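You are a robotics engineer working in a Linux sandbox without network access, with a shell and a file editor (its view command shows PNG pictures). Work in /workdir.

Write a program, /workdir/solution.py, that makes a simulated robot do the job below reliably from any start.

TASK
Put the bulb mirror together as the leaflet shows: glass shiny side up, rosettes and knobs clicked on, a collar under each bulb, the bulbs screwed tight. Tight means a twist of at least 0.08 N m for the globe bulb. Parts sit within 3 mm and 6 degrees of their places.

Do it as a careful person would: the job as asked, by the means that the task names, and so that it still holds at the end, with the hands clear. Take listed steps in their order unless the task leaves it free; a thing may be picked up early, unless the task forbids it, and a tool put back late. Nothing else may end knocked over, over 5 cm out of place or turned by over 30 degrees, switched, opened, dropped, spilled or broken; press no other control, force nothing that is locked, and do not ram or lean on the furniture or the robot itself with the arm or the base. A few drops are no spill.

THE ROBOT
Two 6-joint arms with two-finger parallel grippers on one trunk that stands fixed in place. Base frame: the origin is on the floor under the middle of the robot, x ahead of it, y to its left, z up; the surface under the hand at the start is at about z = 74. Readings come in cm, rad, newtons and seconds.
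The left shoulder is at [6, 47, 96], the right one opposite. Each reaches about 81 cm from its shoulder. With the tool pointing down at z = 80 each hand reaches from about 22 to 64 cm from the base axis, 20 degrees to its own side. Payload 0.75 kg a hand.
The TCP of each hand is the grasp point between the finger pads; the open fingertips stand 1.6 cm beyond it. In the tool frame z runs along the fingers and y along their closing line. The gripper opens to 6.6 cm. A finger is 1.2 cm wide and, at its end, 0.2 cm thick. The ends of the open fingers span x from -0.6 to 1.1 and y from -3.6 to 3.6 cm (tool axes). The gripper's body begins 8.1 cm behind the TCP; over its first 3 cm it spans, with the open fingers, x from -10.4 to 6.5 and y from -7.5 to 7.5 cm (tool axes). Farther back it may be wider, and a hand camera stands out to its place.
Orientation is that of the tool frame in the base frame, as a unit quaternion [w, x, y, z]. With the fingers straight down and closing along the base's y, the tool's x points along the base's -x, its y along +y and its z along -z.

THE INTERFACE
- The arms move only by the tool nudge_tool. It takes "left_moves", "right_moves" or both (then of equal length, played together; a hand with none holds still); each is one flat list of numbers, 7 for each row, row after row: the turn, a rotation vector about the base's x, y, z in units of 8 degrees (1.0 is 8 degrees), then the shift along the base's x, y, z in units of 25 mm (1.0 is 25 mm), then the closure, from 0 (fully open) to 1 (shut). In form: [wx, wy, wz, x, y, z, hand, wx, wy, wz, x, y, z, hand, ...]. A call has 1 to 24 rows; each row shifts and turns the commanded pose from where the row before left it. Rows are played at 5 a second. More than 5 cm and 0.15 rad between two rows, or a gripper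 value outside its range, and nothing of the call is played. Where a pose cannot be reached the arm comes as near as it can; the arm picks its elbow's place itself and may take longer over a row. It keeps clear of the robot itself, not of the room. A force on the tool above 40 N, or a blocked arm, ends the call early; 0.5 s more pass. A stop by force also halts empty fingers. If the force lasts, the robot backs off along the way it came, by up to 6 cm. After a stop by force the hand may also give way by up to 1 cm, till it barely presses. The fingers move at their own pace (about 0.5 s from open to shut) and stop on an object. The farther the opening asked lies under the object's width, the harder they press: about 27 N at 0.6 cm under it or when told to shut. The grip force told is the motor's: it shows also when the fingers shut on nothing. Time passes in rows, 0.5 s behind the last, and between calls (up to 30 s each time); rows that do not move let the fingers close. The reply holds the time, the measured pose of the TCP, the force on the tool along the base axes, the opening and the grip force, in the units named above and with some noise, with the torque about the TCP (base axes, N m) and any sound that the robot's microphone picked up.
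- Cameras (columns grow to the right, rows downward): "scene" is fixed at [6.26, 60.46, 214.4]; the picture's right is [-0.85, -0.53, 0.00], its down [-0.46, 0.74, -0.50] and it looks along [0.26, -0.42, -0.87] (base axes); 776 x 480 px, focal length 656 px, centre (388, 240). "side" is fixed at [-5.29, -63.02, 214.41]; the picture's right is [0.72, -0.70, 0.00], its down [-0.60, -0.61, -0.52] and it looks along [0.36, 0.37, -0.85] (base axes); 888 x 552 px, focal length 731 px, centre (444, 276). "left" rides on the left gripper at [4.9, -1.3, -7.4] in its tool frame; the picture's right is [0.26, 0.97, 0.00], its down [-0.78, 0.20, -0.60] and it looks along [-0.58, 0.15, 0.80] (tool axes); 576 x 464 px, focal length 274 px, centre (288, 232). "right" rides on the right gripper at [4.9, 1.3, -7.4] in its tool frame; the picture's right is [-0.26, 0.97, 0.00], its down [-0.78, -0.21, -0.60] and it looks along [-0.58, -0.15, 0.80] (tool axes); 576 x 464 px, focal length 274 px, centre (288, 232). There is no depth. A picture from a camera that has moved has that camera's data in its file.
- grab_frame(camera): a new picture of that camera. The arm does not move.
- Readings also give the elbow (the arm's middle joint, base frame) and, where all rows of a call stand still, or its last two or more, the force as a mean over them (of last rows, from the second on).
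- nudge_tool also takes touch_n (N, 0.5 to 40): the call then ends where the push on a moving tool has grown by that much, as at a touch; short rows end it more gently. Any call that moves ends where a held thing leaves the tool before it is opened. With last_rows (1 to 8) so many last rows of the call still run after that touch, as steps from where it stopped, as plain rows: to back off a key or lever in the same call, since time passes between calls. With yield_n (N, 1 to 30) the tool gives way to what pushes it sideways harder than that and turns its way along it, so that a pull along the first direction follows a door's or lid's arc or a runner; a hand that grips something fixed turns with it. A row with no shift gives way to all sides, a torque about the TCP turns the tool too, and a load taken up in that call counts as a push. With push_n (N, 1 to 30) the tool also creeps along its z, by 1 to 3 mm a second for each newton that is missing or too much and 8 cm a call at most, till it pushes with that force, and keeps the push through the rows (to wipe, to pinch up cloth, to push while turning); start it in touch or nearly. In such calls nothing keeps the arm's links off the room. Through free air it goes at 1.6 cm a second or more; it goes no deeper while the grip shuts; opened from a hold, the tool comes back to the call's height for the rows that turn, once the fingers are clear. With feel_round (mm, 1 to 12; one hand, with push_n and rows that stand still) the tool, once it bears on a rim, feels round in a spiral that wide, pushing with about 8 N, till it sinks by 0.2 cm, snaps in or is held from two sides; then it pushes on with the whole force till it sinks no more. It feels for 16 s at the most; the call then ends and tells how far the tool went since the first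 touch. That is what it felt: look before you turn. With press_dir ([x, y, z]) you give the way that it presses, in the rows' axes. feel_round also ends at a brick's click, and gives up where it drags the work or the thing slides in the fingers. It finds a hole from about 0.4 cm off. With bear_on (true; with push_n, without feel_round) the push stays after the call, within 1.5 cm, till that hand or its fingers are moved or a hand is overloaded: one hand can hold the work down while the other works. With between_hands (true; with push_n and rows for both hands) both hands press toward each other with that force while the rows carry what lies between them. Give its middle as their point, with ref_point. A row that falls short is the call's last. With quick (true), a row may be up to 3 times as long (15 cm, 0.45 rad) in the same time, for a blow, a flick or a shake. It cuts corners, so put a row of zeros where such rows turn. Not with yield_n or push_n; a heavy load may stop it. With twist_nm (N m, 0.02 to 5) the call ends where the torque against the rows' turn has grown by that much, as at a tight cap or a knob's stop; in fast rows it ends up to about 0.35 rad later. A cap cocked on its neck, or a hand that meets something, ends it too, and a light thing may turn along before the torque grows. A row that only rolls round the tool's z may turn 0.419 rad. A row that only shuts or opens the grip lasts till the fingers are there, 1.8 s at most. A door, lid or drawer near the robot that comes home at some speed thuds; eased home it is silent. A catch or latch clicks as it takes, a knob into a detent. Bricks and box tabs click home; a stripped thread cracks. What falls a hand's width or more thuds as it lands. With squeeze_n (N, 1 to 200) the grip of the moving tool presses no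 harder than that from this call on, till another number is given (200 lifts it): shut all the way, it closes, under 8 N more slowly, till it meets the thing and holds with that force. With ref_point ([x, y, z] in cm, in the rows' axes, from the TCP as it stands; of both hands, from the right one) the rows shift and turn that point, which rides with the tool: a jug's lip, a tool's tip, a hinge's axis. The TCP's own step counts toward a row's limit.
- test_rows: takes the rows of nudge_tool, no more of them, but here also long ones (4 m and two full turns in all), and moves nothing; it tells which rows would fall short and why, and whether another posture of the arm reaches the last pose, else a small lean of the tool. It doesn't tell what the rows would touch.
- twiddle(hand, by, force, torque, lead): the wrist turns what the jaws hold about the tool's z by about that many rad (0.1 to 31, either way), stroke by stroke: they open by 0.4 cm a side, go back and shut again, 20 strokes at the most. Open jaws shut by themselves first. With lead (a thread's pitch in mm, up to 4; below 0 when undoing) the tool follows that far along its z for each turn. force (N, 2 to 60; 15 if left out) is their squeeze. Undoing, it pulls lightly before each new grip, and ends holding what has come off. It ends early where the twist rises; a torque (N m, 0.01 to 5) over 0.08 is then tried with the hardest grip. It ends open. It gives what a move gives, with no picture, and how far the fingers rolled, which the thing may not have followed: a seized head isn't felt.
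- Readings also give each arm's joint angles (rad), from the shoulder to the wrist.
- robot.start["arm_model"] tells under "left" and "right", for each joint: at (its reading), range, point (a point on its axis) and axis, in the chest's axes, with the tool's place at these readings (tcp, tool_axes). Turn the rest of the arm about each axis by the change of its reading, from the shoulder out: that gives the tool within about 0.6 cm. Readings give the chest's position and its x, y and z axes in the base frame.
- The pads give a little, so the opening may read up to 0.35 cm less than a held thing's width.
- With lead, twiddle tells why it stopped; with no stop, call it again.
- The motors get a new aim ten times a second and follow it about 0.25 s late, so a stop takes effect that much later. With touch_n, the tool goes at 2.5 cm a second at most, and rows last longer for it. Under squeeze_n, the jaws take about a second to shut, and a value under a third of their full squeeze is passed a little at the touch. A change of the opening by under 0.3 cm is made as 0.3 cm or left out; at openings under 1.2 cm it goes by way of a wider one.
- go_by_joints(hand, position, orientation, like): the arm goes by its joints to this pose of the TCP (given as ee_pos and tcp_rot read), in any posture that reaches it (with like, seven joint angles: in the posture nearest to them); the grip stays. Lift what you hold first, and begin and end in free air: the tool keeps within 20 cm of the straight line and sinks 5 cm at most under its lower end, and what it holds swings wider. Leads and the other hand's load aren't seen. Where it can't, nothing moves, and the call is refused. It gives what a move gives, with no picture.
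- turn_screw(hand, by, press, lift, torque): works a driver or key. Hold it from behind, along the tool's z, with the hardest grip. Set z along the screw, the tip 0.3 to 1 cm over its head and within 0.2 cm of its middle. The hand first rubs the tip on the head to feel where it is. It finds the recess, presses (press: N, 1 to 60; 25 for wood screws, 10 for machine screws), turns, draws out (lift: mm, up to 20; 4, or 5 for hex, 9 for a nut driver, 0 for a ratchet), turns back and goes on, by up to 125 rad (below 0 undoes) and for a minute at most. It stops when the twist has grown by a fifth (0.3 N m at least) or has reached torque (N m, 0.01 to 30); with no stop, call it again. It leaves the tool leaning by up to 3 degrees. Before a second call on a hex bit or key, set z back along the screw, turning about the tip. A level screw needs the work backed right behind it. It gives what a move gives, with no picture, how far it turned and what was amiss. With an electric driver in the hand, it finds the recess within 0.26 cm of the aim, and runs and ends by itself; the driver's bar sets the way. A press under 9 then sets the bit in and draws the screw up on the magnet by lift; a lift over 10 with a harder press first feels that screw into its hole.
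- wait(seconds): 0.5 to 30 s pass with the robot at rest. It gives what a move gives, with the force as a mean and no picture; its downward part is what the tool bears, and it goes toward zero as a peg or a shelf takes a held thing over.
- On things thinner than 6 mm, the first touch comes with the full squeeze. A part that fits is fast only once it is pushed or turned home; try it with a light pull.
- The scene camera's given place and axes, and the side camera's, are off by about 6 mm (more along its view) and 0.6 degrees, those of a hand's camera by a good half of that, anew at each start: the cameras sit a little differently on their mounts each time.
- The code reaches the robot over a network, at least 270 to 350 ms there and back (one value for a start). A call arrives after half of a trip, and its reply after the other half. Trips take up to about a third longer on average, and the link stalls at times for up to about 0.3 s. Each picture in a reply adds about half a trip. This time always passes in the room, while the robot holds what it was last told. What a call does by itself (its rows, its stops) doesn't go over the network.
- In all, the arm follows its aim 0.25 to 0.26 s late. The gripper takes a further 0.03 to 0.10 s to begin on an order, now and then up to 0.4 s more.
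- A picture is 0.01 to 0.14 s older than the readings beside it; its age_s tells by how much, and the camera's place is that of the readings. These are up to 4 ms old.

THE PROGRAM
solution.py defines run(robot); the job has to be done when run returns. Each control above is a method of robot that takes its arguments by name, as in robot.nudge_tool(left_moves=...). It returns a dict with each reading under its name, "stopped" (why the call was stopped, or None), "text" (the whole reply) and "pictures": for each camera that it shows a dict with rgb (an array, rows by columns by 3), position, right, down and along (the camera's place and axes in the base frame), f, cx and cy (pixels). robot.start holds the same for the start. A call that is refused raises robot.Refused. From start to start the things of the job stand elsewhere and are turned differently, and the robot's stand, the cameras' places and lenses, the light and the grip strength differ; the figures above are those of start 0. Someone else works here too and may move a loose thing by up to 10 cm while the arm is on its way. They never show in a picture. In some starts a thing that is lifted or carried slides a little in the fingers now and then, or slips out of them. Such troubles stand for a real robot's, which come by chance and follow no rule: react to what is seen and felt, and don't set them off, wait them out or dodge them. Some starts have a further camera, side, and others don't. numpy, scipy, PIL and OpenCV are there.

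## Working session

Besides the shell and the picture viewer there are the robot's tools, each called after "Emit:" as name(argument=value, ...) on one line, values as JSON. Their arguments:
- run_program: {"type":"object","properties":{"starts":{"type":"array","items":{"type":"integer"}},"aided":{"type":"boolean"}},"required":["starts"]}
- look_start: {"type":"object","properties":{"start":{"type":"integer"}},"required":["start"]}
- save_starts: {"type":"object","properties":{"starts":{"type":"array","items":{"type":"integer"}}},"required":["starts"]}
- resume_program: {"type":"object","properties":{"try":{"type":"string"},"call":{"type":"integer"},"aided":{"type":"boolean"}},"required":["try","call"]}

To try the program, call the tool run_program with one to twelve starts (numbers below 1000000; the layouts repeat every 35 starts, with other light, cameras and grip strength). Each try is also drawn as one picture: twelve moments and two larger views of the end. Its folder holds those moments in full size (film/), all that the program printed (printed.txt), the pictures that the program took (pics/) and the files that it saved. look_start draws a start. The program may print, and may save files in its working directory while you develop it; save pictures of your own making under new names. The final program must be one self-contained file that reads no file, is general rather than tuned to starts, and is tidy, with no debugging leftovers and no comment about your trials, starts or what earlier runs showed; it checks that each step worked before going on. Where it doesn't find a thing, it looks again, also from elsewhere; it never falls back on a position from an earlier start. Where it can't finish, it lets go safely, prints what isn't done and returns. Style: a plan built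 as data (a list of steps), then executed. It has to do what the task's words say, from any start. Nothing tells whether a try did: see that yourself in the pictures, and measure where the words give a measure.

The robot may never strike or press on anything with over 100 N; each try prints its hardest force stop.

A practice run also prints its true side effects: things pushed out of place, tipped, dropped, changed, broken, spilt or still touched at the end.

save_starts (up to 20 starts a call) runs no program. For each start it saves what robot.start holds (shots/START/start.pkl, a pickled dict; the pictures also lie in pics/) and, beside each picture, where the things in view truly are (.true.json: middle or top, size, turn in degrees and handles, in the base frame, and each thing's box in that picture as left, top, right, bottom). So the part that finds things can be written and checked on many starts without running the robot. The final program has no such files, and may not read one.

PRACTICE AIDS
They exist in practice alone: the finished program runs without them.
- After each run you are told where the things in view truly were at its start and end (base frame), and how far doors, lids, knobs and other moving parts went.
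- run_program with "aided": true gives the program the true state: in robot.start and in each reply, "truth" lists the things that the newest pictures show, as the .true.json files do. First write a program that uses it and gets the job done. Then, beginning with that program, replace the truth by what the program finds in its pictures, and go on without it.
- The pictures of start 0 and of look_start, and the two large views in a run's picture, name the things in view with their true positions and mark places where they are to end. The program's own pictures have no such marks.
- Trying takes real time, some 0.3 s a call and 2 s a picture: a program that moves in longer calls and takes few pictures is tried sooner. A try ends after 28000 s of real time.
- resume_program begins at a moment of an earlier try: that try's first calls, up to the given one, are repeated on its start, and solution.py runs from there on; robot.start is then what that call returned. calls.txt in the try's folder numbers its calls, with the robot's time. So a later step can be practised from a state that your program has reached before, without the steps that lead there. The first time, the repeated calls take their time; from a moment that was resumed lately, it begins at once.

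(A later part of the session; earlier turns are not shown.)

View /workdir/v/a.png

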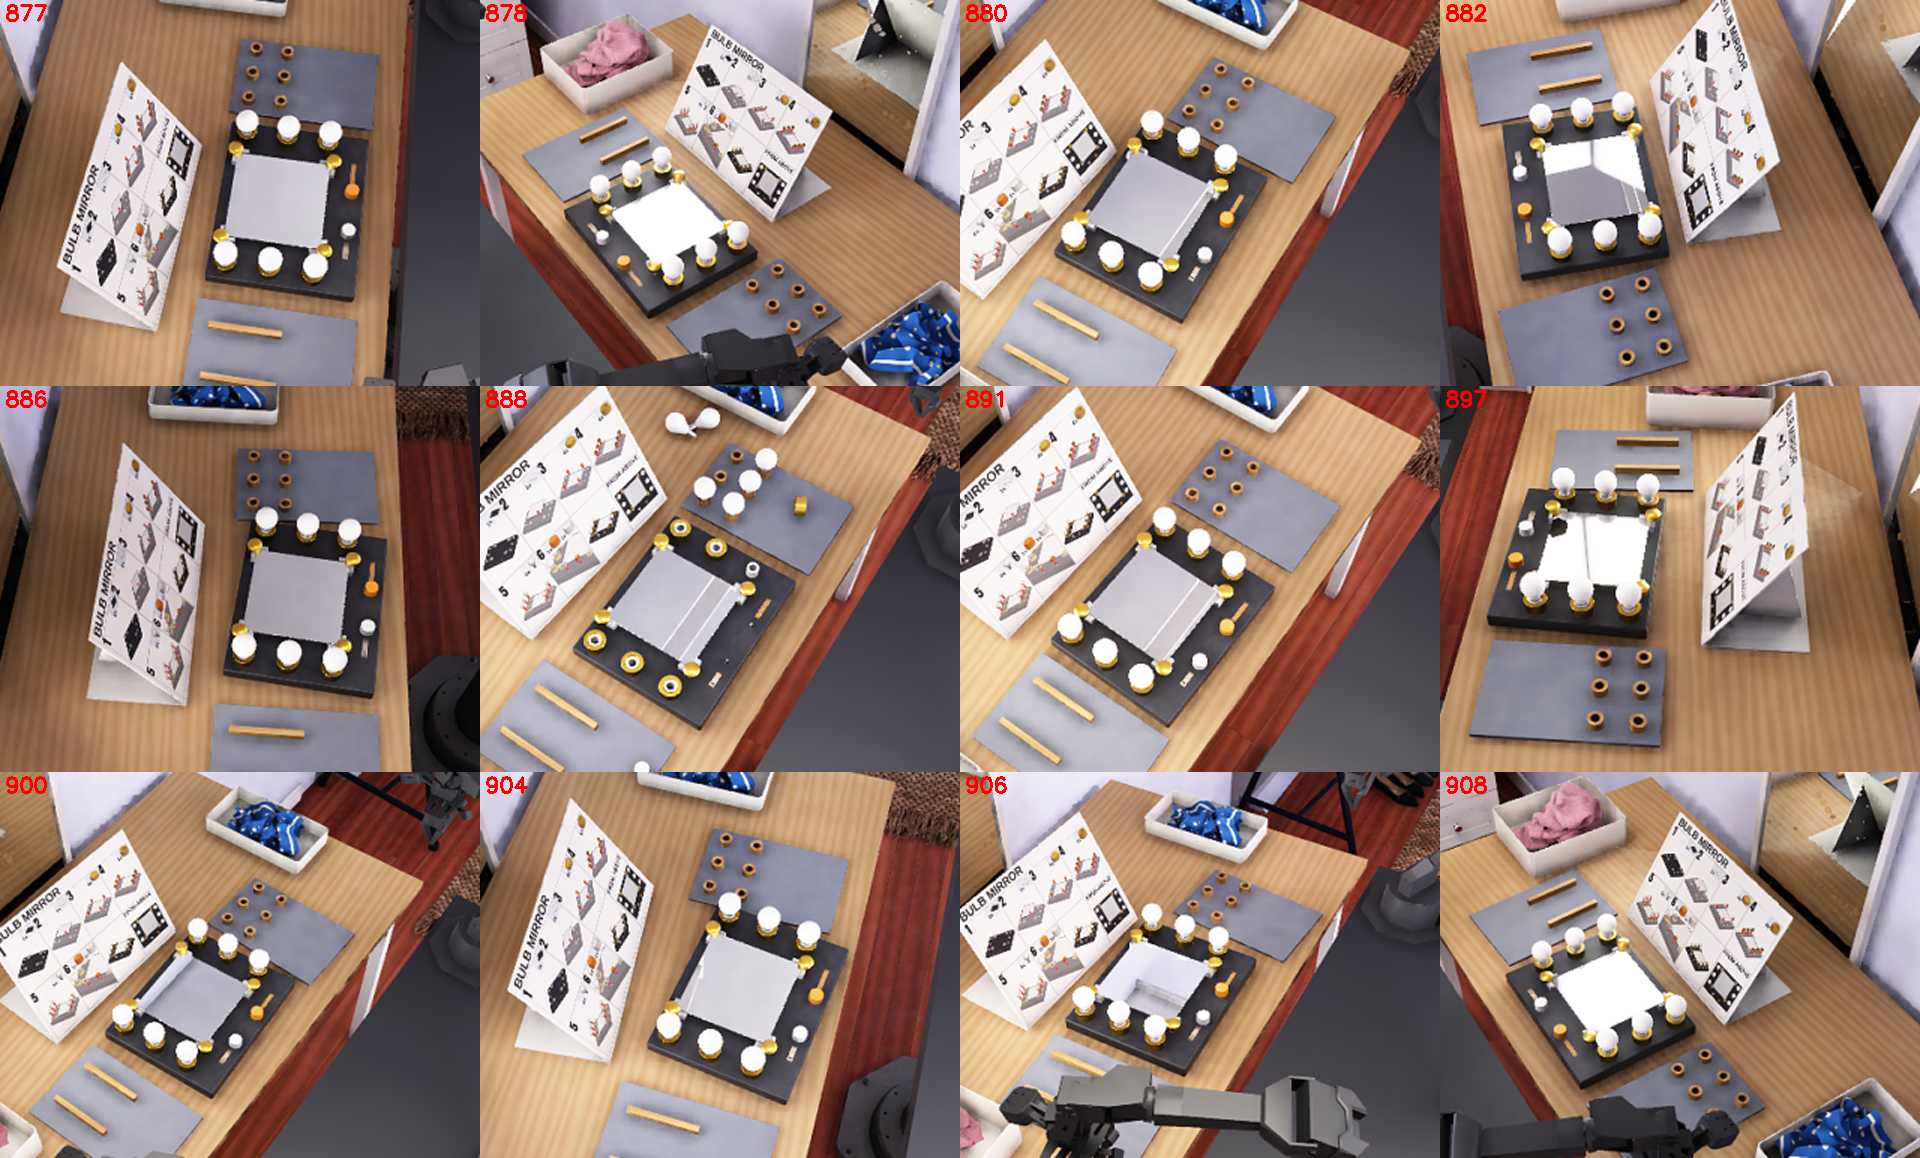

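```bash
cd /workdir; cmp solution.py dev/final_v4.py && echo same; cat runs/058_start888/printed.txt | head -80; ls runs/058_start888/pics | sed -n '1,5p'; ls runs/058_start888/pics | wc -l; grep -n "" runs/058_start888/calls.txt | sed -n '515,570p' | cut -c1-260
```

```text
same
set the rosette at (-7.6, -10.1): the rosette is no longer where it was
set the collar at (-6.0, 14.8): the collar cannot be set down as it is held
set the collar at (-6.0, -14.8): no collar is within reach
set the collar at (-6.0, -14.8): no collar is within reach
set the collar at (-6.0, -14.8): no collar is within reach
set the collar at (-6.0, -14.8): no collar is within reach
set the collar at (-6.0, -14.8): no collar is within reach
set the collar at (-6.0, -14.8): no collar is within reach
set the collar at (-6.0, -14.8): no collar is within reach
set the collar at (-6.0, -14.8): no collar is within reach
Not done: set the collar at (-6.0, -14.8); check the collars; set the bulb at (11.0, 14.8); screw tight the bulb at (11.0, 14.8); set the bulb at (11.0, -14.8); screw tight the bulb at (11.0, -14.8); set the bulb at (2.5, 14.8); screw tight the bulb at (2.5, 14.8); set the bulb at (2.5, -14.8); screw tight the bulb at (2.5, -14.8); set the bulb at (-6.0, 14.8); screw tight the bulb at (-6.0, 14.8); set the bulb at (-6.0, -14.8); screw tight the bulb at (-6.0, -14.8); set the white knob at (-12.0, 4.5); click on the white knob at (-12.0, 4.5); set the orange knob at (-12.0, -4.5); click on the orange knob at (-12.0, -4.5)
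000_left.json
000_left.png
000_right.json
000_right.png
000_scene.json
640
515:515 1023.8 s grab_frame
516:516 1027.3 s nudge_tool
517:517 1027.6 s grab_frame
518:518 1030.5 s nudge_tool
519:519 1030.8 s grab_frame
520:520 1036.8 s nudge_tool
521:521 1037.1 s grab_frame
522:522 1043.2 s nudge_tool
523:523 1046.5 s nudge_tool
524:524 1046.8 s grab_frame
525:525 1052.7 s nudge_tool
526:526 1057.2 s nudge_tool
527:527 1057.5 s grab_frame
528:528 1061.1 s nudge_tool
529:529 1061.4 s grab_frame
530:530 1066.1 s nudge_tool
531:531 1070.0 s nudge_tool
532:532 1070.3 s grab_frame
533:533 1073.9 s nudge_tool
534:534 1074.2 s grab_frame
535:535 1078.9 s nudge_tool
536:536 1082.5 s nudge_tool
537:537 1082.8 s grab_frame
538:538 1087.1 s nudge_tool
539:539 1087.4 s grab_frame
540:540 1090.2 s nudge_tool
541:541 1090.6 s grab_frame
542:542 1094.5 s nudge_tool
543:543 1097.7 s nudge_tool
544:544 1098.1 s grab_frame
545:545 1102.5 s nudge_tool
546:546 1102.9 s grab_frame
547:547 1105.9 s nudge_tool
548:548 1106.2 s grab_frame
549:549 1109.9 s nudge_tool
550:550 1113.0 s nudge_tool
551:551 1113.4 s grab_frame
552:552 1116.9 s nudge_tool
553:553 1117.2 s grab_frame
554:554 1121.4 s nudge_tool
555:555 1121.7 s grab_frame
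556:556 1125.4 s nudge_tool
557:557 1125.7 s grab_frame
558:558 1130.7 s nudge_tool
559:559 1131.0 s grab_frame
560:560 1133.8 s nudge_tool
561:561 1135.3 s nudge_tool
562:562 1138.5 s nudge_tool
563:563 1138.8 s grab_frame
564:564 1144.0 s nudge_tool
565:565 1148.0 s nudge_tool
566:566 1148.3 s grab_frame
567:567 1151.4 s nudge_tool
568:568 1151.8 s grab_frame
569:569 1155.2 s nudge_tool
570:570 1155.6 s grab_frame
```

```bash
cd /workdir/dev; cat src/h_parts.py
```

```text
# ---------------------------------------------------------------- picking and placing

LEAST_TURNS, MOST_TURNS = 2.9, 4.4
EASY_REACH, MOST_DRAWN = 71.5, 4.1
SEEKING = [[np.zeros(3)] + [level((turn + radius) * 2 * np.pi / count) * radius for turn in range(count)]
           for radius, count in ((0, 1), (.15, 4), (.22, 5), (.3, 7))]


class Fitter(Hands):
    """Takes the loose parts to their slots."""

    hop = None

    def draw_frame_nearer(self):
        """Where a far pin lies at the limit of the arms' reach, draws the frame a little nearer by a socket."""
        for _ in range(3):
            self.check_frame()
            frame = self.eyes.frame
            beyond = [min(norm((frame((*at, 0)) - arm.shoulder)[:2]) for arm in self.arms) - EASY_REACH for at in PINS[:2]]
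            way = min(1.2 * max(beyond), MOST_DRAWN - norm(frame.p - self.first_place))
            if way < .6:
                return
            socket = Pose(frame((*SOCKETS[4 + np.argmax(beyond)], PLATE_Z)))
            grip = side_grip(SOCKET, 10 * DEG, 1.8)
            poses = socket @ spun(grip.pose)
            arm, best = self.easiest(poses, grip.opening, 20 * (1 - abs(poses.R[..., 1] @ frame.R[:, 0])))
            arm.closure = 1 - grip.opening / OPENING
            self.go(arm, arm.solve(poses[best].shifted(UP * 5)))
            arm.move(poses[best], speed=5)
            arm.aim(TIP, poses[best](TIP))
            arm.grip(0, 20)
            arm.grip(0, 200)
            start = arm.pose
            arm.move(start.shifted(-frame.R[:, 0] * min(way + 1, 3.5)), speed=3, loaded=True)
            self.eyes.guess_frame(self.eyes.state[:3] + (arm.pose.p - start.p) * (1, 1, 0))
            self.let_go(arm, grip.opening)

    def fit(self, slot):
        """Brings a part to its slot, by way of other places where one hand cannot do it."""
        table = self.table
        for _ in range(8):
            self.check_frame()
            parts = self.sure_parts(slot.kind)
            place = slot.pose(self.eyes.frame).p
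            in_the_way = [part for part in parts if norm((part.centre - place)[:2]) < 2 * slot.kind.radius]
            for part in in_the_way:
                if norm((part.pose.p - place)[:2]) < .35 and part.pose.p[2] < slot.home + .35 and part.axis[2] > .99:
                    table.loose.remove(part)
                    table.placed[slot] = slot.home
                    return
            self.hop = hop = self.next_hop(in_the_way or parts, slot)
            if hop.rolling:
                self.roll(hop)
            elif self.pick(hop):
                self.put(hop, [hop.site])
            if slot in table.placed:
                return
        raise Trouble(f"the {slot.kind.name} does not get to its place")

    def next_hop(self, parts, slot):
        """The first hop of the easiest route; the harder that is for a bulb, the more means are thought of."""
        table, arms = self.table, self.arms

        def harder_than(limit):
            return slot.kind is BULB and all(hop.cost > limit for hop in hops)

        hops = plan_hops(table, arms, parts, slot, grips_of(slot.kind))
        if harder_than(HARD_ROUTE):
            hops = plan_hops(table, arms, parts, slot, grips_of(BULB) + skew_grips())
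        if harder_than(HARDEST_ROUTE):
            hops += [hop for part in parts if part.axis[2] < .6 for hop in plan_rolls(table, arms, part, slot)]
        if not hops:
            raise Trouble(f"no {slot.kind.name} is within reach")
        return min(hops, key=lambda hop: hop.cost)

    def free_hands(self):
        """Puts aside what a hand still holds and draws both hands up; tells whether a part was put aside."""
        put_aside = False
        for arm in self.arms:
            if arm.load and arm.width > self.hop.grip.width - 1:
                put_aside = self.put_aside(self.hop)
            arm.load = None
            if arm.pose.p[2] < 88:
                self.let_go(arm, min(OPENING, arm.width + 1.2))
            arm.grip(OPENING, 200)
        return put_aside

    def put_aside(self, hop):
        """Sets the held part down at a free place, or else lowers it onto whatever is under it."""
        arm, table = hop.arm, self.table
        sites = [site for site in stopovers(table, table.ground(), hop.part.kind)
                 if site.slot not in (hop.goal, hop.site.slot or hop.goal)]
        sites += [Site(hop.part.pose)] * bool(hop.part.kind is not BULB or hop.part.axis[2] < .9)
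        with suppress(Trouble):
            arm.move(arm.pose.shifted(UP * 2.5), speed=4, loaded=True)
        for drop in (0, .5, 1):
            with suppress(Trouble):
                if arm.load and arm.width > hop.grip.width - 1:
                    self.put(hop, [Site(site.pose.shifted(UP * drop), site.slot) for site in sites if not (drop and site.slot)])
                    return not drop
        if arm.load and arm.width > hop.grip.width - 1:
            points = arm.pose(np.vstack([finger_points(arm.width), *arm.load.solids]))
            arm.move(arm.pose.shifted(-UP * (points[:, 2] - table.ground().around(points)[:, 0]).min()), speed=4, loaded=True)
        return False

    def way_in(self, arm, pose, opening, ground):
        """The direction from which the hand comes to a pose: partly along its fingers, where there is room."""
        slanted = unit(UP - pose.R[:, 2])
        costs = efforts(arm, stacked([pose.shifted(slanted * out) for out in (0, 1, 2, 3.5, 5, 7)]), ground, opening)
        return slanted if costs[1:].max() <= costs[0] + 1 else UP

    def reach_round(self, hop):
        """Brings the open fingers round a part and gives it as seen. If it lies otherwise than was thought, only notes that."""
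        arm, part, grip, table = hop.arm, hop.part, hop.grip, self.table
        hold = Pose(R=rot_z(hop.spin)) @ grip.pose
        way = self.way_in(arm, part.pose @ hold, grip.opening, table.ground(without=part))
        arm.closure = 1 - grip.opening / OPENING
        self.go(arm, arm.solve((part.pose @ hold).shifted(way * 6.5)))
        view = self.look(arm)
        table.loose.remove(part)
        seen = self.find_again(view, part)
        pose = Pose(seen.pose.p, swing(part.axis, seen.axis) @ part.pose.R) @ hold
        elsewhere = norm(seen.centre - part.centre) > .7 or angle_between(seen.axis, part.axis) > 12 * DEG
        if elsewhere or not arm.chain([arm.pose, pose.shifted(way * 1.5), pose], arm.joints):
            table.loose.append(Part(seen.kind, seen.pose, UNSURE if elsewhere else 1.0))
            return None
        arm.move(pose.shifted(way * 1.5), speed=10)
        arm.move(pose, speed=4)
        arm.aim(TIP, pose(TIP), within=.14, tries=2)
        return seen

    def roll(self, hop):
        """Rolls a lying bulb to the hop's site. The fingertips close loosely round its globe, the leading one well clear of it."""
        arm, angle = hop.arm, wrap(heading(hop.site.pose.R[:, 2]) - heading(hop.part.axis))
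        if bulb := self.reach_round(hop):
            arc = [rolled(bulb, angle * share) for share in (.25, .5, .75, 1)]
            across = arm.pose.R[:, 1]
            aside = across @ (bulb.centre - arm.pose.p) + .3 * np.sign(across @ (arc[0].centre - bulb.centre))
            arm.creep(TIP, arm.pose(TIP) + across * aside, speed=1.5, loaded=True)
            arm.grip(2 * GLOBE_R + 1, 5)
            arm.move(*(arm.pose.shifted(rolling_shift(arm.pose, bulb, step)) for step in arc), speed=1.5, loaded=True)
            self.let_go(arm, OPENING)
            self.table.loose.append(Part(BULB, arc[-2].pose, UNSURE))

    def pick(self, hop):
        """Takes up a part, and tells whether it was where it was thought to be."""
        arm, part, grip, table = hop.arm, hop.part, hop.grip, self.table
        seen = self.reach_round(hop)
        if seen is None:
            return False
        arm.grip(0, 15 if part.kind is BULB else 20)
        if hop.goal.clicks:
            arm.grip(0, 200)
        if not grip.width - .8 < arm.width < (grip.width + grip.opening) / 2:
            raise Trouble(f"the fingers did not close on the {part.kind.name}")
        if part.kind is BULB and abs(part.pose.p[2] - MAT_Z) < .4 and part.axis[2] > .9:
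            table.loose.append(Part(STAND, Pose((*seen.pose.p[:2], MAT_Z))))
        arm.load = between_fingers(seen.seen_from(arm.pose.inverse()), grip)
        self.eyes.doubt_frame(.2 * (seen.pose.p[2] > PLATE_Z - .5))
        if not self.lift(arm):
            self.let_go(arm, grip.opening)
            table.loose.append(seen)
            raise Trouble(f"the {part.kind.name} does not come up")
        self.check_load(arm, grip)
        return True

    def lift(self, arm):
        """Lifts the held part, a little at first, and tells whether it comes. Where a thread has caught, it turns it back."""
        point = arm.load.pose.p
        height = arm.pose(point)[2]

        def rise(by):
            arm.creep(point, arm.pose(point) * (1, 1, 0) + UP * (height + by), loaded=True)
            return arm.pose(point)[2] > height + by / 2

        for _ in range(4):
            if rise(1.3) and rise(3.0):
                return True
            self.eyes.doubt_frame(.4)
            arm.relax()
            with suppress(Trouble):
                arm.move(pose_with(point, arm.pose(point), rot_z(15 * DEG) @ arm.pose.R), speed=5, loaded=True)
        return False

    def find_again(self, view, part):
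        """A part as a picture from close by shows it."""
        upright = part.axis[2] > .999
        tilt = .015 if upright or part.kind is BULB else .1
        spread = np.diag(np.array([.3, .3, .1 if upright else .25, tilt, tilt, tilt]) ** 2)
        seen = fit_part([view], part, spread=spread, wobble=.02, reaches=(.6, .4, .3, .2, .12, .08),
                        by_shade=part.kind is not BULB)
        if seen.match < .45:
            raise Trouble(f"the {part.kind.name} is no longer where it was")
        return part_at(part.kind, seen.centre) if upright else seen

    def check_load(self, arm, grip, least=.35):
        """Sees how the part really sits in the fingers, and tells whether the picture bears that out."""
        if arm.width < grip.width - 1:
            raise Trouble(f"the {arm.load.kind.name} has slipped out")
        view = copy.copy(self.look(arm))
        view.hidden = np.zeros_like(view.hidden)
        seen = fit_load(view, arm.load, grip)
        if seen.match > least:
            arm.load = seen
        return seen.match > least

    def put(self, hop, sites):
        """Sets the held part down at the easiest of these sites, and into its slot if it has one."""
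        arm, grip, table, kind = hop.arm, hop.grip, self.table, hop.part.kind
        for offsets in SEEKING:
            site, over = self.carry(arm, grip, sites)
            slot, seen = site.slot, self.check_load(arm, grip)
            arm.move(over(.9), speed=6)
            if slot is None:
                arm.move(over(-.15), speed=3, loaded=True)
                break
            if not (self.check_load(arm, grip) or seen):
                raise Trouble(f"the {kind.name} cannot be made out in the fingers")
            arm.move(over(.6), speed=3)
            if self.set_in(arm, slot, offsets) and self.sits_in(arm, slot, grip):
                break
            arm.relax()
            arm.creep(arm.load.pose.p, arm.pose(arm.load.pose.p) * (1, 1, 0) + UP * (slot.top + 2.6), loaded=True)
            self.eyes.doubt_frame(.4)
            self.check_load(arm, grip)
            self.check_frame()
        else:
            raise Trouble(f"the {kind.name} does not go into its place")
        part = arm.load.seen_from(arm.pose)
        if slot is hop.goal:
            table.placed[slot] = slot.home + .25 * slot.clicks
        elif slot:
            table.loose.append(Part(kind, slot.pose(self.eyes.frame)))
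        else:
            table.loose.append(table.at_rest(Part(kind, part.pose, 1.0 if part.axis[2] > .99 else UNSURE)))
        self.let_go(arm, grip.opening)
        if slot is hop.goal and slot.clicks and "snap" in arm.heard:
            table.make_fast(slot)
        view = self.look(arm)
        if slot is hop.goal and slot not in table.fast:
            self.confirm(slot, [view])

    def carry(self, arm, grip, sites):
        """Takes the held part over the easiest of these sites; gives that, and the tool's pose for a height over it."""
        poses = stacked([site.pose @ spun(arm.load.pose.inverse()) for site in sites])
        if not sites or not np.isfinite(costs := efforts(arm, poses, self.table.ground(), grip.opening)).any():
            raise Trouble(f"the {arm.load.kind.name} cannot be set down as it is held")
        best = np.unravel_index(costs.argmin(), costs.shape)
        site, R, slot = sites[best[0]], poses[best].R, sites[best[0]].slot

        def over(height):
            goal = slot.pose(self.eyes.frame).shifted(UP * (slot.top - slot.home)) if slot else site.pose
            return pose_with(arm.load.pose.p, goal.p + UP * height, swing(R @ arm.load.axis, goal.R[:, 2]) @ R)

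        self.go(arm, arm.solve(over(2.6)))
        return site, over

    def sits_in(self, arm, slot, grip):
        """Whether the held part may be let go: it has clicked, or the picture does not show it askew or beside its place."""
        if slot.kind is COLLAR or slot.clicks and "snap" in arm.heard:
            return True
        arm.relax()
        if not self.check_load(arm, grip, .45):
            return True
        part = arm.load.seen_from(arm.pose)
        return norm((part.pose.p - slot.pose(self.eyes.frame).p)[:2]) < .45 and angle_between(part.axis, UP) < 12 * DEG

    def shows(self, slot, views, within):
        """Whether these pictures, or else new ones from close by, show a slot's part so near to where it should be."""
        return self.offset_in(slot, views) < within or self.offset_in(slot, self.look_near(slot.pose(self.eyes.frame).p)) < within

    def confirm(self, slot, views):
        """Makes sure that a slot's part is seen at its place; if not, it counts as missing again."""
        if not self.shows(slot, views, 1.0 if slot.kind is BULB else .5):
            self.table.vacate(slot)
            raise Trouble(f"the {slot.kind.name} is not at its place")

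    def press_home(self, slot):
        """Presses with the shut fingers on a part that sits on its pin, till it clicks."""
        self.check_frame()
        part = Part(slot.kind, slot.pose(self.eyes.frame))
        poses = pose_with(TIP, part.pose(UP * (slot.kind.height + 1)), DOWNWARD)
        arm, best = self.easiest(poses, 0, 8 * (1 + DOWNWARD[:, 2, 2]))
        arm.closure = 1
        self.go(arm, arm.solve(poses[best].shifted(UP * 2.5)))
        self.look(arm)
        top = slot.pose(self.eyes.frame)(UP * slot.kind.height)
        arm.move(pose_with(TIP, top + UP * 1.0, poses[best].R), speed=5)
        arm.aim(TIP, top + UP * .6)
        arm.heard = ""
        arm.creep(TIP, top - UP * .2, loaded=True)
        for _ in range(8):
            if "snap" not in arm.heard:
                arm.lean_on(TIP, -UP * 4)
        if "snap" in arm.heard:
            self.table.make_fast(slot)
        self.eyes.doubt_frame(.1)
        self.let_go(arm, 0)
        arm.grip(OPENING)
        if slot not in self.table.fast:
            self.confirm(slot, [self.look(arm)])
            raise Trouble(f"the {slot.kind.name} does not click")

    def easiest(self, poses, width, extra=0):
        """The arm that works best at one of these poses, and which pose that is."""
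        costs = np.array([efforts(arm, poses, self.table.ground(), width) + extra for arm in self.arms])
        which, best = np.unravel_index(costs.argmin(), costs.shape)
        return self.arms[which], best

    def set_in(self, arm, slot, offsets):
        """Lowers the part onto its pin or into its hole, trying at these offsets from it; tells whether it went home."""
        point, place = arm.load.pose.p, slot.pose(self.eyes.frame).shifted(UP * (slot.top - slot.home)).p
        arm.heard = ""

        def below(z):
            return arm.pose(point)[2] < z

        def near(target, distance):
            return norm((arm.pose(point) - target)[:2]) < distance

        def clicked():
            return slot.clicks and "snap" in arm.heard

        def entered():
            return clicked() or below(slot.top - .38)

        self.eyes.doubt_frame(.15)
        for offset in offsets:
            arm.hover(point, place + offset, .5)
            arm.dip(point, slot.top - .4)
            if slot.kind is BULB:
                arm.creep(point, place + offset - UP * .9, speed=2, loaded=True)
            for push in range(0 if slot.kind is BULB else 5):
                if not entered() and near(place + offset, .24) and (push < 3 or below(slot.top - .17)):
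                    arm.lean_on(point, -UP * 3)
            if entered():
                break
            arm.dip(point, slot.top + .6)
        if not (clicked() or entered() and near(place, .55)):
            return False
        if not clicked() and not below(slot.home + .3):
            arm.creep(point, arm.pose(point) * (1, 1, 0) + UP * (slot.home - .35), loaded=True)
        for _ in range(4 if slot.clicks else not below(slot.home + .2)):
            if not clicked() and not below(slot.home - .3):
                arm.lean_on(point, -UP * 4)
        return clicked() or below(slot.home + slot.slack) and not below(slot.home - .7)

    def let_go(self, arm, opening):
        """Opens the fingers and draws the hand up; where it catches on something, it tries again with them wide open."""
        arm.relax()
        part, arm.load = arm.load and arm.load.seen_from(arm.pose), None
        start = arm.pose
        for way in (self.way_in(arm, start, opening, self.table.ground(without=part)), UP, -start.R[:, 2]):
            arm.grip(opening, 200)
            arm.move(start.shifted(way * 5), speed=8, loaded=True)
            if norm(arm.pose.p - start.p - way * 5) < 2:
                return
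            self.eyes.doubt_frame(.7)
            arm.move(start, speed=4, loaded=True)
            opening = OPENING
        raise Trouble(f"the {arm.name} hand does not come clear")

    def tighten(self, slot):
        """Turns a bulb clockwise till the twist has risen and the fingers slip on it, and sees that it has gone down."""
        table = self.table
        view = self.turn_bulb(slot)
        while not feels_tight(table.strokes[slot]):
            view = self.turn_bulb(slot)
        if not self.shows(slot, [view], .45):
            table.placed[slot], table.strokes[slot] = (slot.home + TIGHT_Z) / 2, []
            raise Trouble("the bulb has not gone all the way down")
        table.make_fast(slot)

    def turn_bulb(self, slot):
        """Makes strokes on a bulb till it feels tight or the frame has crept; gives a picture taken afterward."""
        table = self.table
        self.check_frame()
        plan = plan_strokes(table, self.arms, slot)
        if plan is None:
            raise Trouble("no hand can turn the bulb")
        arm, grip, spins = plan
        turns = (spins[-1] - spins[0]) / (2 * np.pi)

        def at(spin):
            return Pose(self.eyes.frame((*slot.at, table.placed[slot])), rot_z(spin)) @ grip.pose

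        def come_over():
            arm.closure = 1 - grip.opening / OPENING
            self.go(arm, arm.solve(at(spins[-1]).shifted(UP * 5.5)))

        def drawn_aside():
            return norm((arm.pose(GLOBE_PAD) - at(0)(GLOBE_PAD))[:2]) > .42

        come_over()
        if self.offset_in(slot, [self.look(arm)]) > 1:
            self.confirm(slot, [])
            come_over()
        arm.move(at(spins[-1]), speed=7)
        while True:
            arm.aim(GLOBE_PAD, at(spins[-1])(GLOBE_PAD), within=.17, tries=1)
            arm.grip(0, 10)
            crept = drawn_aside()
            table.placed[slot] = max(TIGHT_Z + .01, table.placed[slot] - THREAD_PITCH * turns)
            arm.move(*map(at, spins[-2::-1]), speed=25, loaded=True)
            table.strokes[slot].append((turns, arm.twist))
            if crept or drawn_aside() or feels_tight(table.strokes[slot]):
                break
            arm.grip(grip.opening, 200)
            arm.move(*map(at, spins[1:]), speed=25)
        self.eyes.doubt_frame(.5 if crept else .2)
        self.let_go(arm, grip.opening)
        return self.look(arm)

    def offset_in(self, slot, views):
        """How far the pictures show a slot's part from where it should be; infinite if they do not show it."""
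        part = Part(slot.kind, Pose(self.eyes.frame((*slot.at, self.table.placed[slot]))))
        bulbs = [other for other in self.table.mounted() if other.kind is BULB and norm(other.centre - part.centre) > .1]
        views = [view.without([solid for other in bulbs for solid in other.solids
                               if norm(other.centre - view.pose.p) < norm(part.centre - view.pose.p)]) for view in views]
        seen = fit_part(views, Part(GLOBE, part.pose) if slot.kind is BULB else part, shift=.4, tilt=.02, wobble=.05)
        return norm((seen.centre - part.centre) * (1, 1, 1 if slot.kind is BULB else .6)) if seen.match > .35 else np.inf

    def inspect(self):
        """Looks at the parts that lie loose in their slots; those that are not there count as missing again."""
        views = [view for view in self.look_round(FRAME_LOOKS) if view.registered]
        if len(views) < 2:
            raise Trouble("the frame is not where it was")
        for slot in set(self.table.placed) - self.table.fast:
            with suppress(Trouble):
                self.confirm(slot, views)


def feels_tight(strokes):
    """Whether a bulb has had enough turns, and the twist of the last two strokes stands out from that of the others."""
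    turns, twists = np.transpose(strokes)
    return turns.sum() > MOST_TURNS or turns.sum() > LEAST_TURNS and min(twists[-2:]) > np.median(twists[:-2]) + .11


def between_fingers(part, grip):
    """A part in the tool's frame, as the closed fingers centre and align it."""
    axis = part.axis if part.kind is BULB and grip.width > 2 else part.axis * (1, 0, 1)
    return part_at(part.kind, part.centre * (1, 0, 1), axis)


def fit_load(view, load, grip):
    """How a picture of the hand's own camera shows a part in its fingers."""
    def fitted(guess, lean, twist):
        spread = np.kron(np.eye(2), view.tool.R) * np.array([.25, .04, .25, twist, lean, twist])
        seen = fit_part([view], guess.seen_from(view.tool), spread=spread @ spread.T, wobble=.01,
                        reaches=(.45, .3, .2, .12, .08, .06), by_shade=False)
        return seen.seen_from(view.tool.inverse())

    def best_of(guesses, lean, twist):
        fits = []
        for guess in guesses:
            fits.append(fitted(guess, lean, twist))
            if fits[0].match > .7:
                break
        return max(fits, key=lambda fit: fit.match - .3 * angle_between(fit.axis, load.axis)
                   - .1 * norm(fit.centre - load.centre))

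    if load.kind is not BULB or grip.width < 2:
        return best_of([part_at(load.kind, load.centre + UP * slide, rot_y(turn) @ load.axis)
                        for slide in (0, .5, -.5) for turn in (0, .4, -.4)], .08, .01)
    slides = (0, 0, 0), (0, 0, .6), (-.6, 0, 0), (.6, 0, 0)
    seen = best_of([part_at(BULB, load.centre + slide, load.axis) for slide in slides], .001, .001)
    for reach in (60 * DEG, 3 * DEG):
        turns = np.linspace(-reach, reach, 61)[:, None], np.linspace(-1, 1, 21) * min(reach, 20 * DEG)
        lean, twist = np.arctan2(seen.axis[0], seen.axis[2]) + turns[0], np.arcsin(seen.axis[1]) + turns[1]
        axes = (rot_y(lean) @ rot_x(-twist))[..., 2].reshape(-1, 3)
        change = np.arccos(np.clip(axes @ load.axis, -1, 1))
        evidence = neck_evidence(view, view.tool(seen.centre), axes @ view.tool.R.T)
        scores = evidence + 1.8 / (1 + (change / (7 * DEG)) ** 2) - .5 * change
        seen = fitted(part_at(BULB, seen.centre, axes[scores.argmax()]), .001, .001)
        seen.match *= evidence[scores.argmax()] > -.2
    return seen
```

```bash
cd /workdir; cat dev/sh.py; ls runs/058_start888/pics | grep png | awk -F_ '$1>=470 && $1<=600' | tr '\n' ' '; python3 dev/sh.py 058_start888 a 4 510 515 517 519 521 524 527 529 532 534 537 539 541 544 546 548
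```

```text
import sys,glob,cv2,numpy as np
# sh.py run name cols n...
run,name,cols=sys.argv[1],sys.argv[2],int(sys.argv[3]); T=[]
W=1320//cols
for n in sys.argv[4:]:
    p=glob.glob(f'/workdir/runs/{run}/pics/{int(n):03d}_*.png')[0]; im=cv2.resize(cv2.imread(p),(W,int(W*464/576)),interpolation=cv2.INTER_AREA)
    cv2.putText(im,p.split('/')[-1][:-4],(5,20),0,.6,(0,0,255),2); T.append(im)
while len(T)%cols: T.append(np.zeros_like(T[0]))
cv2.imwrite(f'/workdir/v/{name}.png',np.vstack([np.hstack(T[i:i+cols]) for i in range(0,len(T),cols)]))
471_right.png 473_right.png 475_right.png 478_right.png 482_left.png 484_left.png 487_right.png 489_right.png 492_left.png 494_left.png 496_left.png 499_right.png 502_right.png 504_right.png 507_left.png 509_left.png 511_left.png 513_left.png 515_left.png 518_right.png 520_right.png 524_left.png 526_left.png 529_right.png 535_right.png 537_right.png 539_right.png 548_right.png 557_left.png 560_right.png 562_right.png 564_right.png 566_right.png 568_right.png 570_right.png 572_right.png 574_right.png 578_right.png 581_left.png 583_left.png 586_right.png 588_right.png 591_left.png 593_left.png 595_left.png 598_right.png Traceback (most recent call last):
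  File "/workdir/dev/sh.py", line 6, in <module>
    p=glob.glob(f'/workdir/runs/{run}/pics/{int(n):03d}_*.png')[0]; im=cv2.resize(cv2.imread(p),(W,int(W*464/576)),interpolation=cv2.INTER_AREA)
      ~~~~~~~~~~~~~~~~~~~~~~~~~~~~~~~~~~~~~~~~~~~~~~~~~~~~~~~~~^^^
IndexError: list index out of range
```

```bash
cd /workdir/dev; cat src/f_routes.py; cat src/j_plan.py
```

```text
# ---------------------------------------------------------------- grips and routes

SPINS = np.arange(-180, 180, 10) * DEG
DOWNWARD = tool_axes(*np.meshgrid(SPINS, np.arange(0, 41, 5) * DEG)).reshape(-1, 3, 3)
TIP = np.array([.35, 0, 1.6])
GLOBE_PAD = np.array([.22, 0, .15])
FINGER_SECTIONS = np.array([(1.6, -.14, .83, .2), (-2.5, -1.6, 1.7, 2.0), (-4, -2.2, 3.0, 3.0), (-7.3, -2.6, 3.2, 3.3)])[::-1]
HAND_BODY = np.vstack([box((-2.2, 2.2), np.linspace(-7.5, 7.5, 9), (-7.3, -10)),
                       box((4.3, 6.6), (-2.4, 0, 2.4), (-6.6, -8.7, -11)),
                       box(np.linspace(-11.5, -3, 5), (-2.3, 2.3), (-9.5, -14)),
                       box((-3.2, 3.2), (-3.2, 3.2), (-12, -15, -18, -21, -24))])
HOP_COST, HARD_ROUTE, HARDEST_ROUTE = 3.0, 9.5, 11.5


def finger_points(width):
    """Points over both fingers in the tool's frame."""
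    points = []
    for z in (1.6, .8, 0, -1.2, -2.5, -4, -5.6, -7.3):
        back, front, thick = (np.interp(z, FINGER_SECTIONS[:, 0], column) for column in FINGER_SECTIONS.T[1:])
        points.append(box((back, (back + front) / 2, front), width / 2 + np.array([0, thick]), (z,)))
    points = np.vstack(points)
    return np.vstack([points, points * (1, -1, 1)])


def crowding(poses, ground, width):
    """How near the hand comes to things at each of these poses; infinite where it would press on them."""
    fingers = finger_points(width)
    gaps = ground.room(poses(fingers), np.where(fingers[:, 2:] > .5, 4, 1.5)).min(-1) / .75
    body = ground.room(poses(HAND_BODY)).min(-1) / 2
    return np.where((body > .3) & (gaps > -1.2), 6 * ramp(gaps, 1, -1.2) ** 2 * 2.2 ** 2 + 5 * ramp(body, 1, .3) ** 2, np.inf)


def efforts(arm, poses, ground, width):
    """What it costs an arm to work at each of these poses, coming from above."""
    costs = np.full(poses.p.shape[:-1], np.inf)
    possible = (poses.R[..., 2, 2] < .15) & (np.linalg.norm(poses.p - arm.shoulder, axis=-1) < arm.upper + arm.fore + arm.hand)
    costs[possible] = np.maximum(arm.strain(poses[possible]), arm.strain(poses[possible].shifted(UP * 4.5)))
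    possible = np.isfinite(costs)
    costs[possible] += crowding(poses[possible], ground, width)
    return costs


def spun(grips):
    """Each pose of the tool in a part's frame, at all spins about the part's axis."""
    return Pose(np.zeros((len(SPINS), 3)), rot_z(SPINS)) @ Pose(grips.p[..., None, :], grips.R[..., None, :, :])


@dataclass(eq=False)
class Grip:
    """The tool's pose in a part's frame, the width that it holds, the opening that it comes with,
    what it costs for merely moving the part and for setting it into its slot, and how far it hides a bulb's neck."""
    pose: Pose
    width: float
    opening: float
    moving: float
    setting: float
    blind: float = 0.0


def side_grip(kind, lean, spare):
    """A grip on a part's upright side, leaning about the closing line."""
    tip = kind.tip_z + .5 * abs(np.sin(lean))
    depth = max(0, kind.grip_z - tip) / np.cos(lean)
    pose = pose_with(TIP - (0, 0, depth), UP * max(tip, kind.grip_z), tool_axes(0, lean))
    cost = (lean / (45 * DEG)) ** 2
    return Grip(pose, 2 * kind.radius, 2 * kind.radius + spare, cost + 2.4 - 2 * spare, 2 * cost + 2.4 - 2 * spare)


def globe_grip(lean, twist=0.0, tight=False):
    """A grip on a bulb's globe; twist tips the closing line. A tight one needs less room and less reach."""
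    pose = pose_with(GLOBE_PAD + (.08, 0, .6) if tight else GLOBE_PAD, BULB.middle, rot_x(twist) @ tool_axes(0, lean))
    cost = (twist / (20 * DEG)) ** 2 + (lean / (120 * DEG)) ** 2 + 1.5 * tight
    blind, flat = ramp(lean, 32 * DEG, 8 * DEG), ramp(abs(lean), 52 * DEG, 76 * DEG)
    return Grip(pose, 2 * GLOBE_R, 2 * GLOBE_R + (.7 if tight else 1.2), cost, 2 * cost + 5 * blind + 5 * flat, blind)


def thread_grip(lean):
    """A grip on the thread of a lying bulb, good only for moving it."""
    return Grip(pose_with(TIP - (0, 0, .3), UP * 1.45, tool_axes(0, lean)), 1.24, 2.6, 3.5, np.inf)


@cache
def skew_grips(ahead=1.05):
    """Fingertip grips on a lying bulb's globe, whose middle is so far ahead of the TCP; good only for moving it."""
    return [Grip(pose_with((.35, -.5 * np.sin(twist), ahead), BULB.middle, rot_x(twist) @ tool_axes(0, lean * DEG)),
                 2 * GLOBE_R, OPENING, 2.5 + (twist / (40 * DEG)) ** 2 + 4 * (abs(twist) > 40 * DEG), np.inf)
            for twist in np.arange(-75, 76, 10) * DEG for lean in range(-120, 121, 8)]


@cache
def grips_of(kind):
    if kind is not BULB:
        return [side_grip(kind, lean * DEG, spare) for spare in (1.2, .7) for lean in range(-35, 51, 5)]
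    return [globe_grip(lean * DEG, twist * DEG, tight) for tight in (False, True)
            for lean in range(-120, 121, 8) for twist in (0, 10, -10, 20, -20)] \
        + [thread_grip(side * lean * DEG) for side in (1, -1) for lean in range(72, 125, 6)]


@dataclass(eq=False)
class Site:
    """Where a part lies or may be put, and the slot, if it is one."""
    pose: Pose
    slot: Slot = None


@dataclass
class Hop:
    arm: Arm
    part: Part
    grip: Grip
    spin: float
    site: Site
    goal: Slot
    cost: float
    rolling: bool = False


def stopovers(table, ground, kind):
    """Free places where a part can be left for the other hand, or for another grip."""
    frame = table.eyes.frame
    if kind is not BULB:
        spots = frame([(-11.8, v, PLATE_Z) for v in np.arange(-15, 15.1, 2.5)])
        rims = ground.around(spots[:, None] + np.vstack([ring(r, 0) for r in (0, 1, kind.radius)]))[..., 3]
        return [Site(Pose(spot)) for spot, rim in zip(spots, rims) if rim.max() < PLATE_Z + .1]
    sites = [Site(slot.pose(frame), slot) for slot in BULB_SLOTS if slot not in table.placed]
    uneven = (abs(ground.heights - MAT_Z) > .1) | (abs(frame.inverse()(GRID)[..., 1] + 31) > 12)
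    room = cv2.distanceTransform((~uneven).astype(np.uint8), cv2.DIST_L2, 5) * CELL
    middle = GRID[np.unravel_index(room.argmax(), room.shape)]
    for azimuth in np.arange(0, 360, 30) * DEG:
        axis = level(azimuth) * np.sin(LYING_TILT) + UP * np.cos(LYING_TILT)
        sites.append(Site(part_at(BULB, middle + level(azimuth) * 1.2 + UP * (MAT_Z + GLOBE_R), axis).pose))
    return sites


def plan_hops(table, arms, parts, slot, grips):
    """For each of these parts that can be brought to a slot, the first hop of its easiest route."""
    kind, ground = slot.kind, table.ground()
    moving, setting = [grip.moving for grip in grips], [grip.setting for grip in grips]
    groups = [(opening, spun(stacked([grip.pose for grip in group])))
              for opening, group in itertools.groupby(grips, key=lambda grip: grip.opening)]

    def costs_at(site, ground):
        return [np.vstack([efforts(arm, site.pose @ poses, ground, opening) for opening, poses in groups]) for arm in arms]

    goal = Site(slot.pose(table.eyes.frame), slot)
    sites = [goal] + [site for site in stopovers(table, ground, kind) if site.slot is not slot]
    taking = np.array([costs_at(site, ground) for site in sites]).min(-1)
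    leaving = taking + np.array([moving if site.slot is None else setting for site in sites])[:, None]
    between = (taking[:, None] + leaving[None]).min((2, 3)) + HOP_COST
    to_go = np.where(np.arange(len(sites)) == 0, 0, np.inf)
    for _ in range(2):
        to_go = np.minimum(to_go, (between + to_go).min(1))
    hops = []
    for part in parts:
        picking = np.array(costs_at(Site(part.pose), table.ground(without=part)))
        totals = picking.min(-1) + leaving + to_go[:, None, None]
        totals[[site.slot is not None for site in sites]] += [12 * grip.blind * (part.axis[2] < .9) for grip in grips]
        totals[[site is not goal and norm(site.pose.p - part.pose.p) < 1 and site.pose.R[:, 2] @ part.axis > .92
                for site in sites]] = np.inf
        site, arm, grip = np.unravel_index(totals.argmin(), totals.shape)
        hops.append(Hop(arms[arm], part, grips[grip], SPINS[picking[arm, grip].argmin()], sites[site], slot, totals.min()))
    return [hop for hop in hops if np.isfinite(hop.cost)]


def rolled(bulb, angle):
    """A lying bulb after it has rolled round by an angle, as a cone does."""
    apex = bulb.centre - unit(bulb.axis * (1, 1, 0)) * GLOBE_R * np.tan(LYING_TILT)
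    return bulb.seen_from(pose_with(apex, apex, rot_z(angle)))


def rolling_shift(hand, start, end):
    """How a hand moves to roll a bulb from one place to another: fully along its closing line, but it draws back less."""
    shift, across = end.centre - start.centre, hand.R[..., 1] * (1, 1, 0)
    across = across / (np.linalg.norm(across, axis=-1, keepdims=True) + 1e-9)
    return .35 * shift + .85 * across * (across @ shift)[..., None]


def plan_rolls(table, arms, bulb, slot):
    """Hops that roll a lying bulb between the open fingertips to where it can be gripped."""
    rest = copy.copy(table)
    rest.loose = [part for part in table.loose if part is not bulb]
    ground = rest.ground()
    arcs = [[rolled(bulb, way * angle * DEG) for angle in (30, 45, 60)] for way in (1, -1)]
    ends = [end for arc in arcs
            for end in itertools.takewhile(lambda end: ground.room(np.vstack(end.solids) + UP * .6).min() > 0, arc)]
    cages = [(cage, 5 * (ahead - 1)) for ahead in (1.05, 1.5, 2.0) for cage in skew_grips(ahead)]
    poses = bulb.pose @ spun(stacked([cage.pose for cage, _ in cages]))
    across = abs(poses.R[..., 1] @ unit(np.cross(UP, bulb.axis)))
    hops = []
    for onward in plan_hops(rest, arms, ends, slot, grips_of(BULB) + skew_grips()):
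        costs = np.maximum(*(efforts(onward.arm, poses.shifted(rolling_shift(poses, bulb, end)), ground, OPENING)
                             for end in (bulb, onward.part)))
        costs += np.where(across > .55, 15 * (1 - across), np.inf) + [[shallow] for _, shallow in cages]
        cage, spin = np.unravel_index(costs.argmin(), costs.shape)
        cost = onward.cost + HOP_COST + .3 * max(0, costs.min() - 10)
        hops.append(Hop(onward.arm, bulb, cages[cage][0], SPINS[spin], Site(onward.part.pose), slot, cost, True))
    return [hop for hop in hops if np.isfinite(hop.cost)]


def plan_strokes(table, arms, slot):
    """The arm, the grip and the range of spins with which a bulb is best screwed in."""
    bulb = Part(BULB, slot.pose(table.eyes.frame))
    ground, best = table.ground(without=bulb), (np.inf, None)
    grips = [globe_grip(lean * DEG) for lean in range(15, 71, 5)]
    poses = spun(stacked([grip.pose for grip in grips]))
    for arm in arms:
        costs = np.maximum(*(efforts(arm, bulb.pose.shifted(UP * down) @ poses, ground, grips[0].opening)
                             for down in (0, TIGHT_Z - slot.home)))
        for steps in range(3, 11):
            worst = np.max([np.roll(costs, -k, 1) for k in range(steps + 1)], axis=0) + 30 / steps
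            grip, first = np.unravel_index(worst.argmin(), worst.shape)
            if worst.min() < best[0]:
                best = (worst.min(), (arm, grips[grip], SPINS[first] + np.arange(steps + 1) * (SPINS[1] - SPINS[0])))
    return best[1]


def plan_way(arm, goal, ground, load=()):
    """Joint angles along the lowest way to a posture that keeps the hand, and points that it carries, clear.

    Points that the map has inside a thing at either end of the way count only once they are out of it.
    """
    points = np.vstack([finger_points(arm.width), HAND_BODY, *load])

    def rising(q, height):
        pose = arm.true_pose(q)
        low, high = pose.shifted(UP * min(height, 3)), pose.shifted(UP * height - pose.R[:, 2] * max(height - 3, 0) / 2)
        inward = unit((arm.shoulder - pose.p) * (1, 1, 0))
        return next(filter(None, (arm.chain([pose, low, high.shifted(inward * back)], q) for back in (0, 3, 7))), None)

    heights = (0, 3, 6, 9, 13, 18)
    rises = [{height: rising(q, height) for height in heights} for q in (arm.joints, goal)]
    best = (-np.inf, None)
    for up, down in sorted(itertools.product(heights, heights), key=lambda pair: sum(pair) + max(pair) / 4):
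        if rises[0][up] and rises[1][down]:
            path = rises[0][up][:-1] + blend(rises[0][up][-1], rises[1][down][-1]) + rises[1][down][-2::-1]
            poses = stacked([arm.true_pose(q) for q in path])
            rooms = ground.room(poses(points))
            for onward in (rooms, rooms[::-1]):
                onward[np.logical_and.accumulate(onward < 2) & (onward[0] < -1)] = GAPS[-1]
            room = rooms.min(1)
            wanted = np.min([room[end] + .35 * np.linalg.norm(poses.p - poses.p[end], axis=1) - .55 for end in (0, -1)], axis=0)
            spare = (room - np.minimum(wanted, 2.2)).min()
            if spare >= 0:
                return path
            best = max(best, (spare, path), key=lambda entry: entry[0])
    if best[0] < -1.25:
        raise Trouble(f"the {arm.name} arm finds no clear way")
    return best[1]


def plan_look(arm, ground, target, distance, azimuth, lean=0.0, roll=0.0):
    """A posture from which the hand's camera sees a point, turned about as asked."""
    azimuths, leans = np.meshgrid(azimuth + np.arange(-40, 41, 10) * DEG, lean + np.arange(-20, 51, 5) * DEG)
    R = tool_axes(azimuths, leans, roll)
    sight = np.array([4.9, -1.3 * arm.side, -7.4]) + distance * unit((-.42, .13 * arm.side, .9))
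    poses = Pose(target - R @ sight, R)
    costs = efforts(arm, poses, ground, OPENING) + ((azimuths - azimuth) / .4) ** 2 + ((leans - lean) / .3) ** 2
    costs[ground.room(poses(finger_points(OPENING))).min(-1) < 2] = np.inf
    return arm.solve(poses[np.unravel_index(costs.argmin(), costs.shape)]) if np.isfinite(costs.min()) else None


# ---------------------------------------------------------------- the plan

TRIES = 8


@dataclass(eq=False)
class Step:
    """Something to do, perhaps for a slot. done(table) tells whether it still holds; without, once is enough."""
    name: str
    action: object
    done: object = None
    slot: Slot = None
    finished: bool = False

    def is_done(self, job):
        return self.done(job.table) if self.done else self.finished

    def carry_out(self, job):
        self.action(job, *[self.slot] * bool(self.slot))
        self.finished = True


def steps_for(slot):
    """A part is set in its place, and then made fast unless it is a collar."""
    name = f"the {slot.kind.name} at {slot.at}"
    steps = [Step(f"set {name}", Assembler.fit, lambda table: slot in table.placed, slot)]
    if slot.clicks:
        steps.append(Step(f"click on {name}", Assembler.press_home, lambda table: slot in table.fast, slot))
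    if slot.kind is BULB:
        steps.append(Step(f"screw tight {name}", Assembler.tighten, lambda table: slot in table.fast, slot))
    return steps


def build_plan():
    """The leaflet's steps in order; far places come first, so that the hands never reach over a bulb."""
    return [Step("calibrate the cameras", Assembler.calibrate_cameras),
            Step("find the frame", Assembler.calibrate_arms),
            Step("map the table", Assembler.map_table),
            Step("bring the frame within reach", Assembler.draw_frame_nearer),
            Step("lay the glass", Assembler.lay_glass, Table.has_glass_on_frame),
            Step("seat the glass", Assembler.seat_glass, lambda table: table.glass_seated),
            *(step for slot in ROSETTE_SLOTS + COLLAR_SLOTS for step in steps_for(slot)),
            Step("check the collars", Assembler.inspect),
            *(step for slot in BULB_SLOTS + KNOB_SLOTS for step in steps_for(slot))]


def execute(job, plan):
    """Always does the first step that is not done, till one fails too often.

    Whatever has gone wrong, the hands are freed and the table is looked over before the next try.
    """
    failures, troubled = Counter(), False
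    while step := next((step for step in plan if not step.is_done(job)), None):
        if max(failures.values(), default=0) >= TRIES:
            break
        try:
            if troubled:
                job.recover(step.slot)
            step.carry_out(job)
            troubled = False
        except Exception as trouble:
            print(f"{step.name}: {trouble}")
            failures[step] += 1
            troubled = True


def run(robot):
    job, plan = Assembler(robot), build_plan()
    execute(job, plan)
    with suppress(Exception):
        job.stand_clear()
    left = [step.name for step in plan if not step.is_done(job)]
    print("Not done: " + "; ".join(left) if left else "The mirror is put together.")
```

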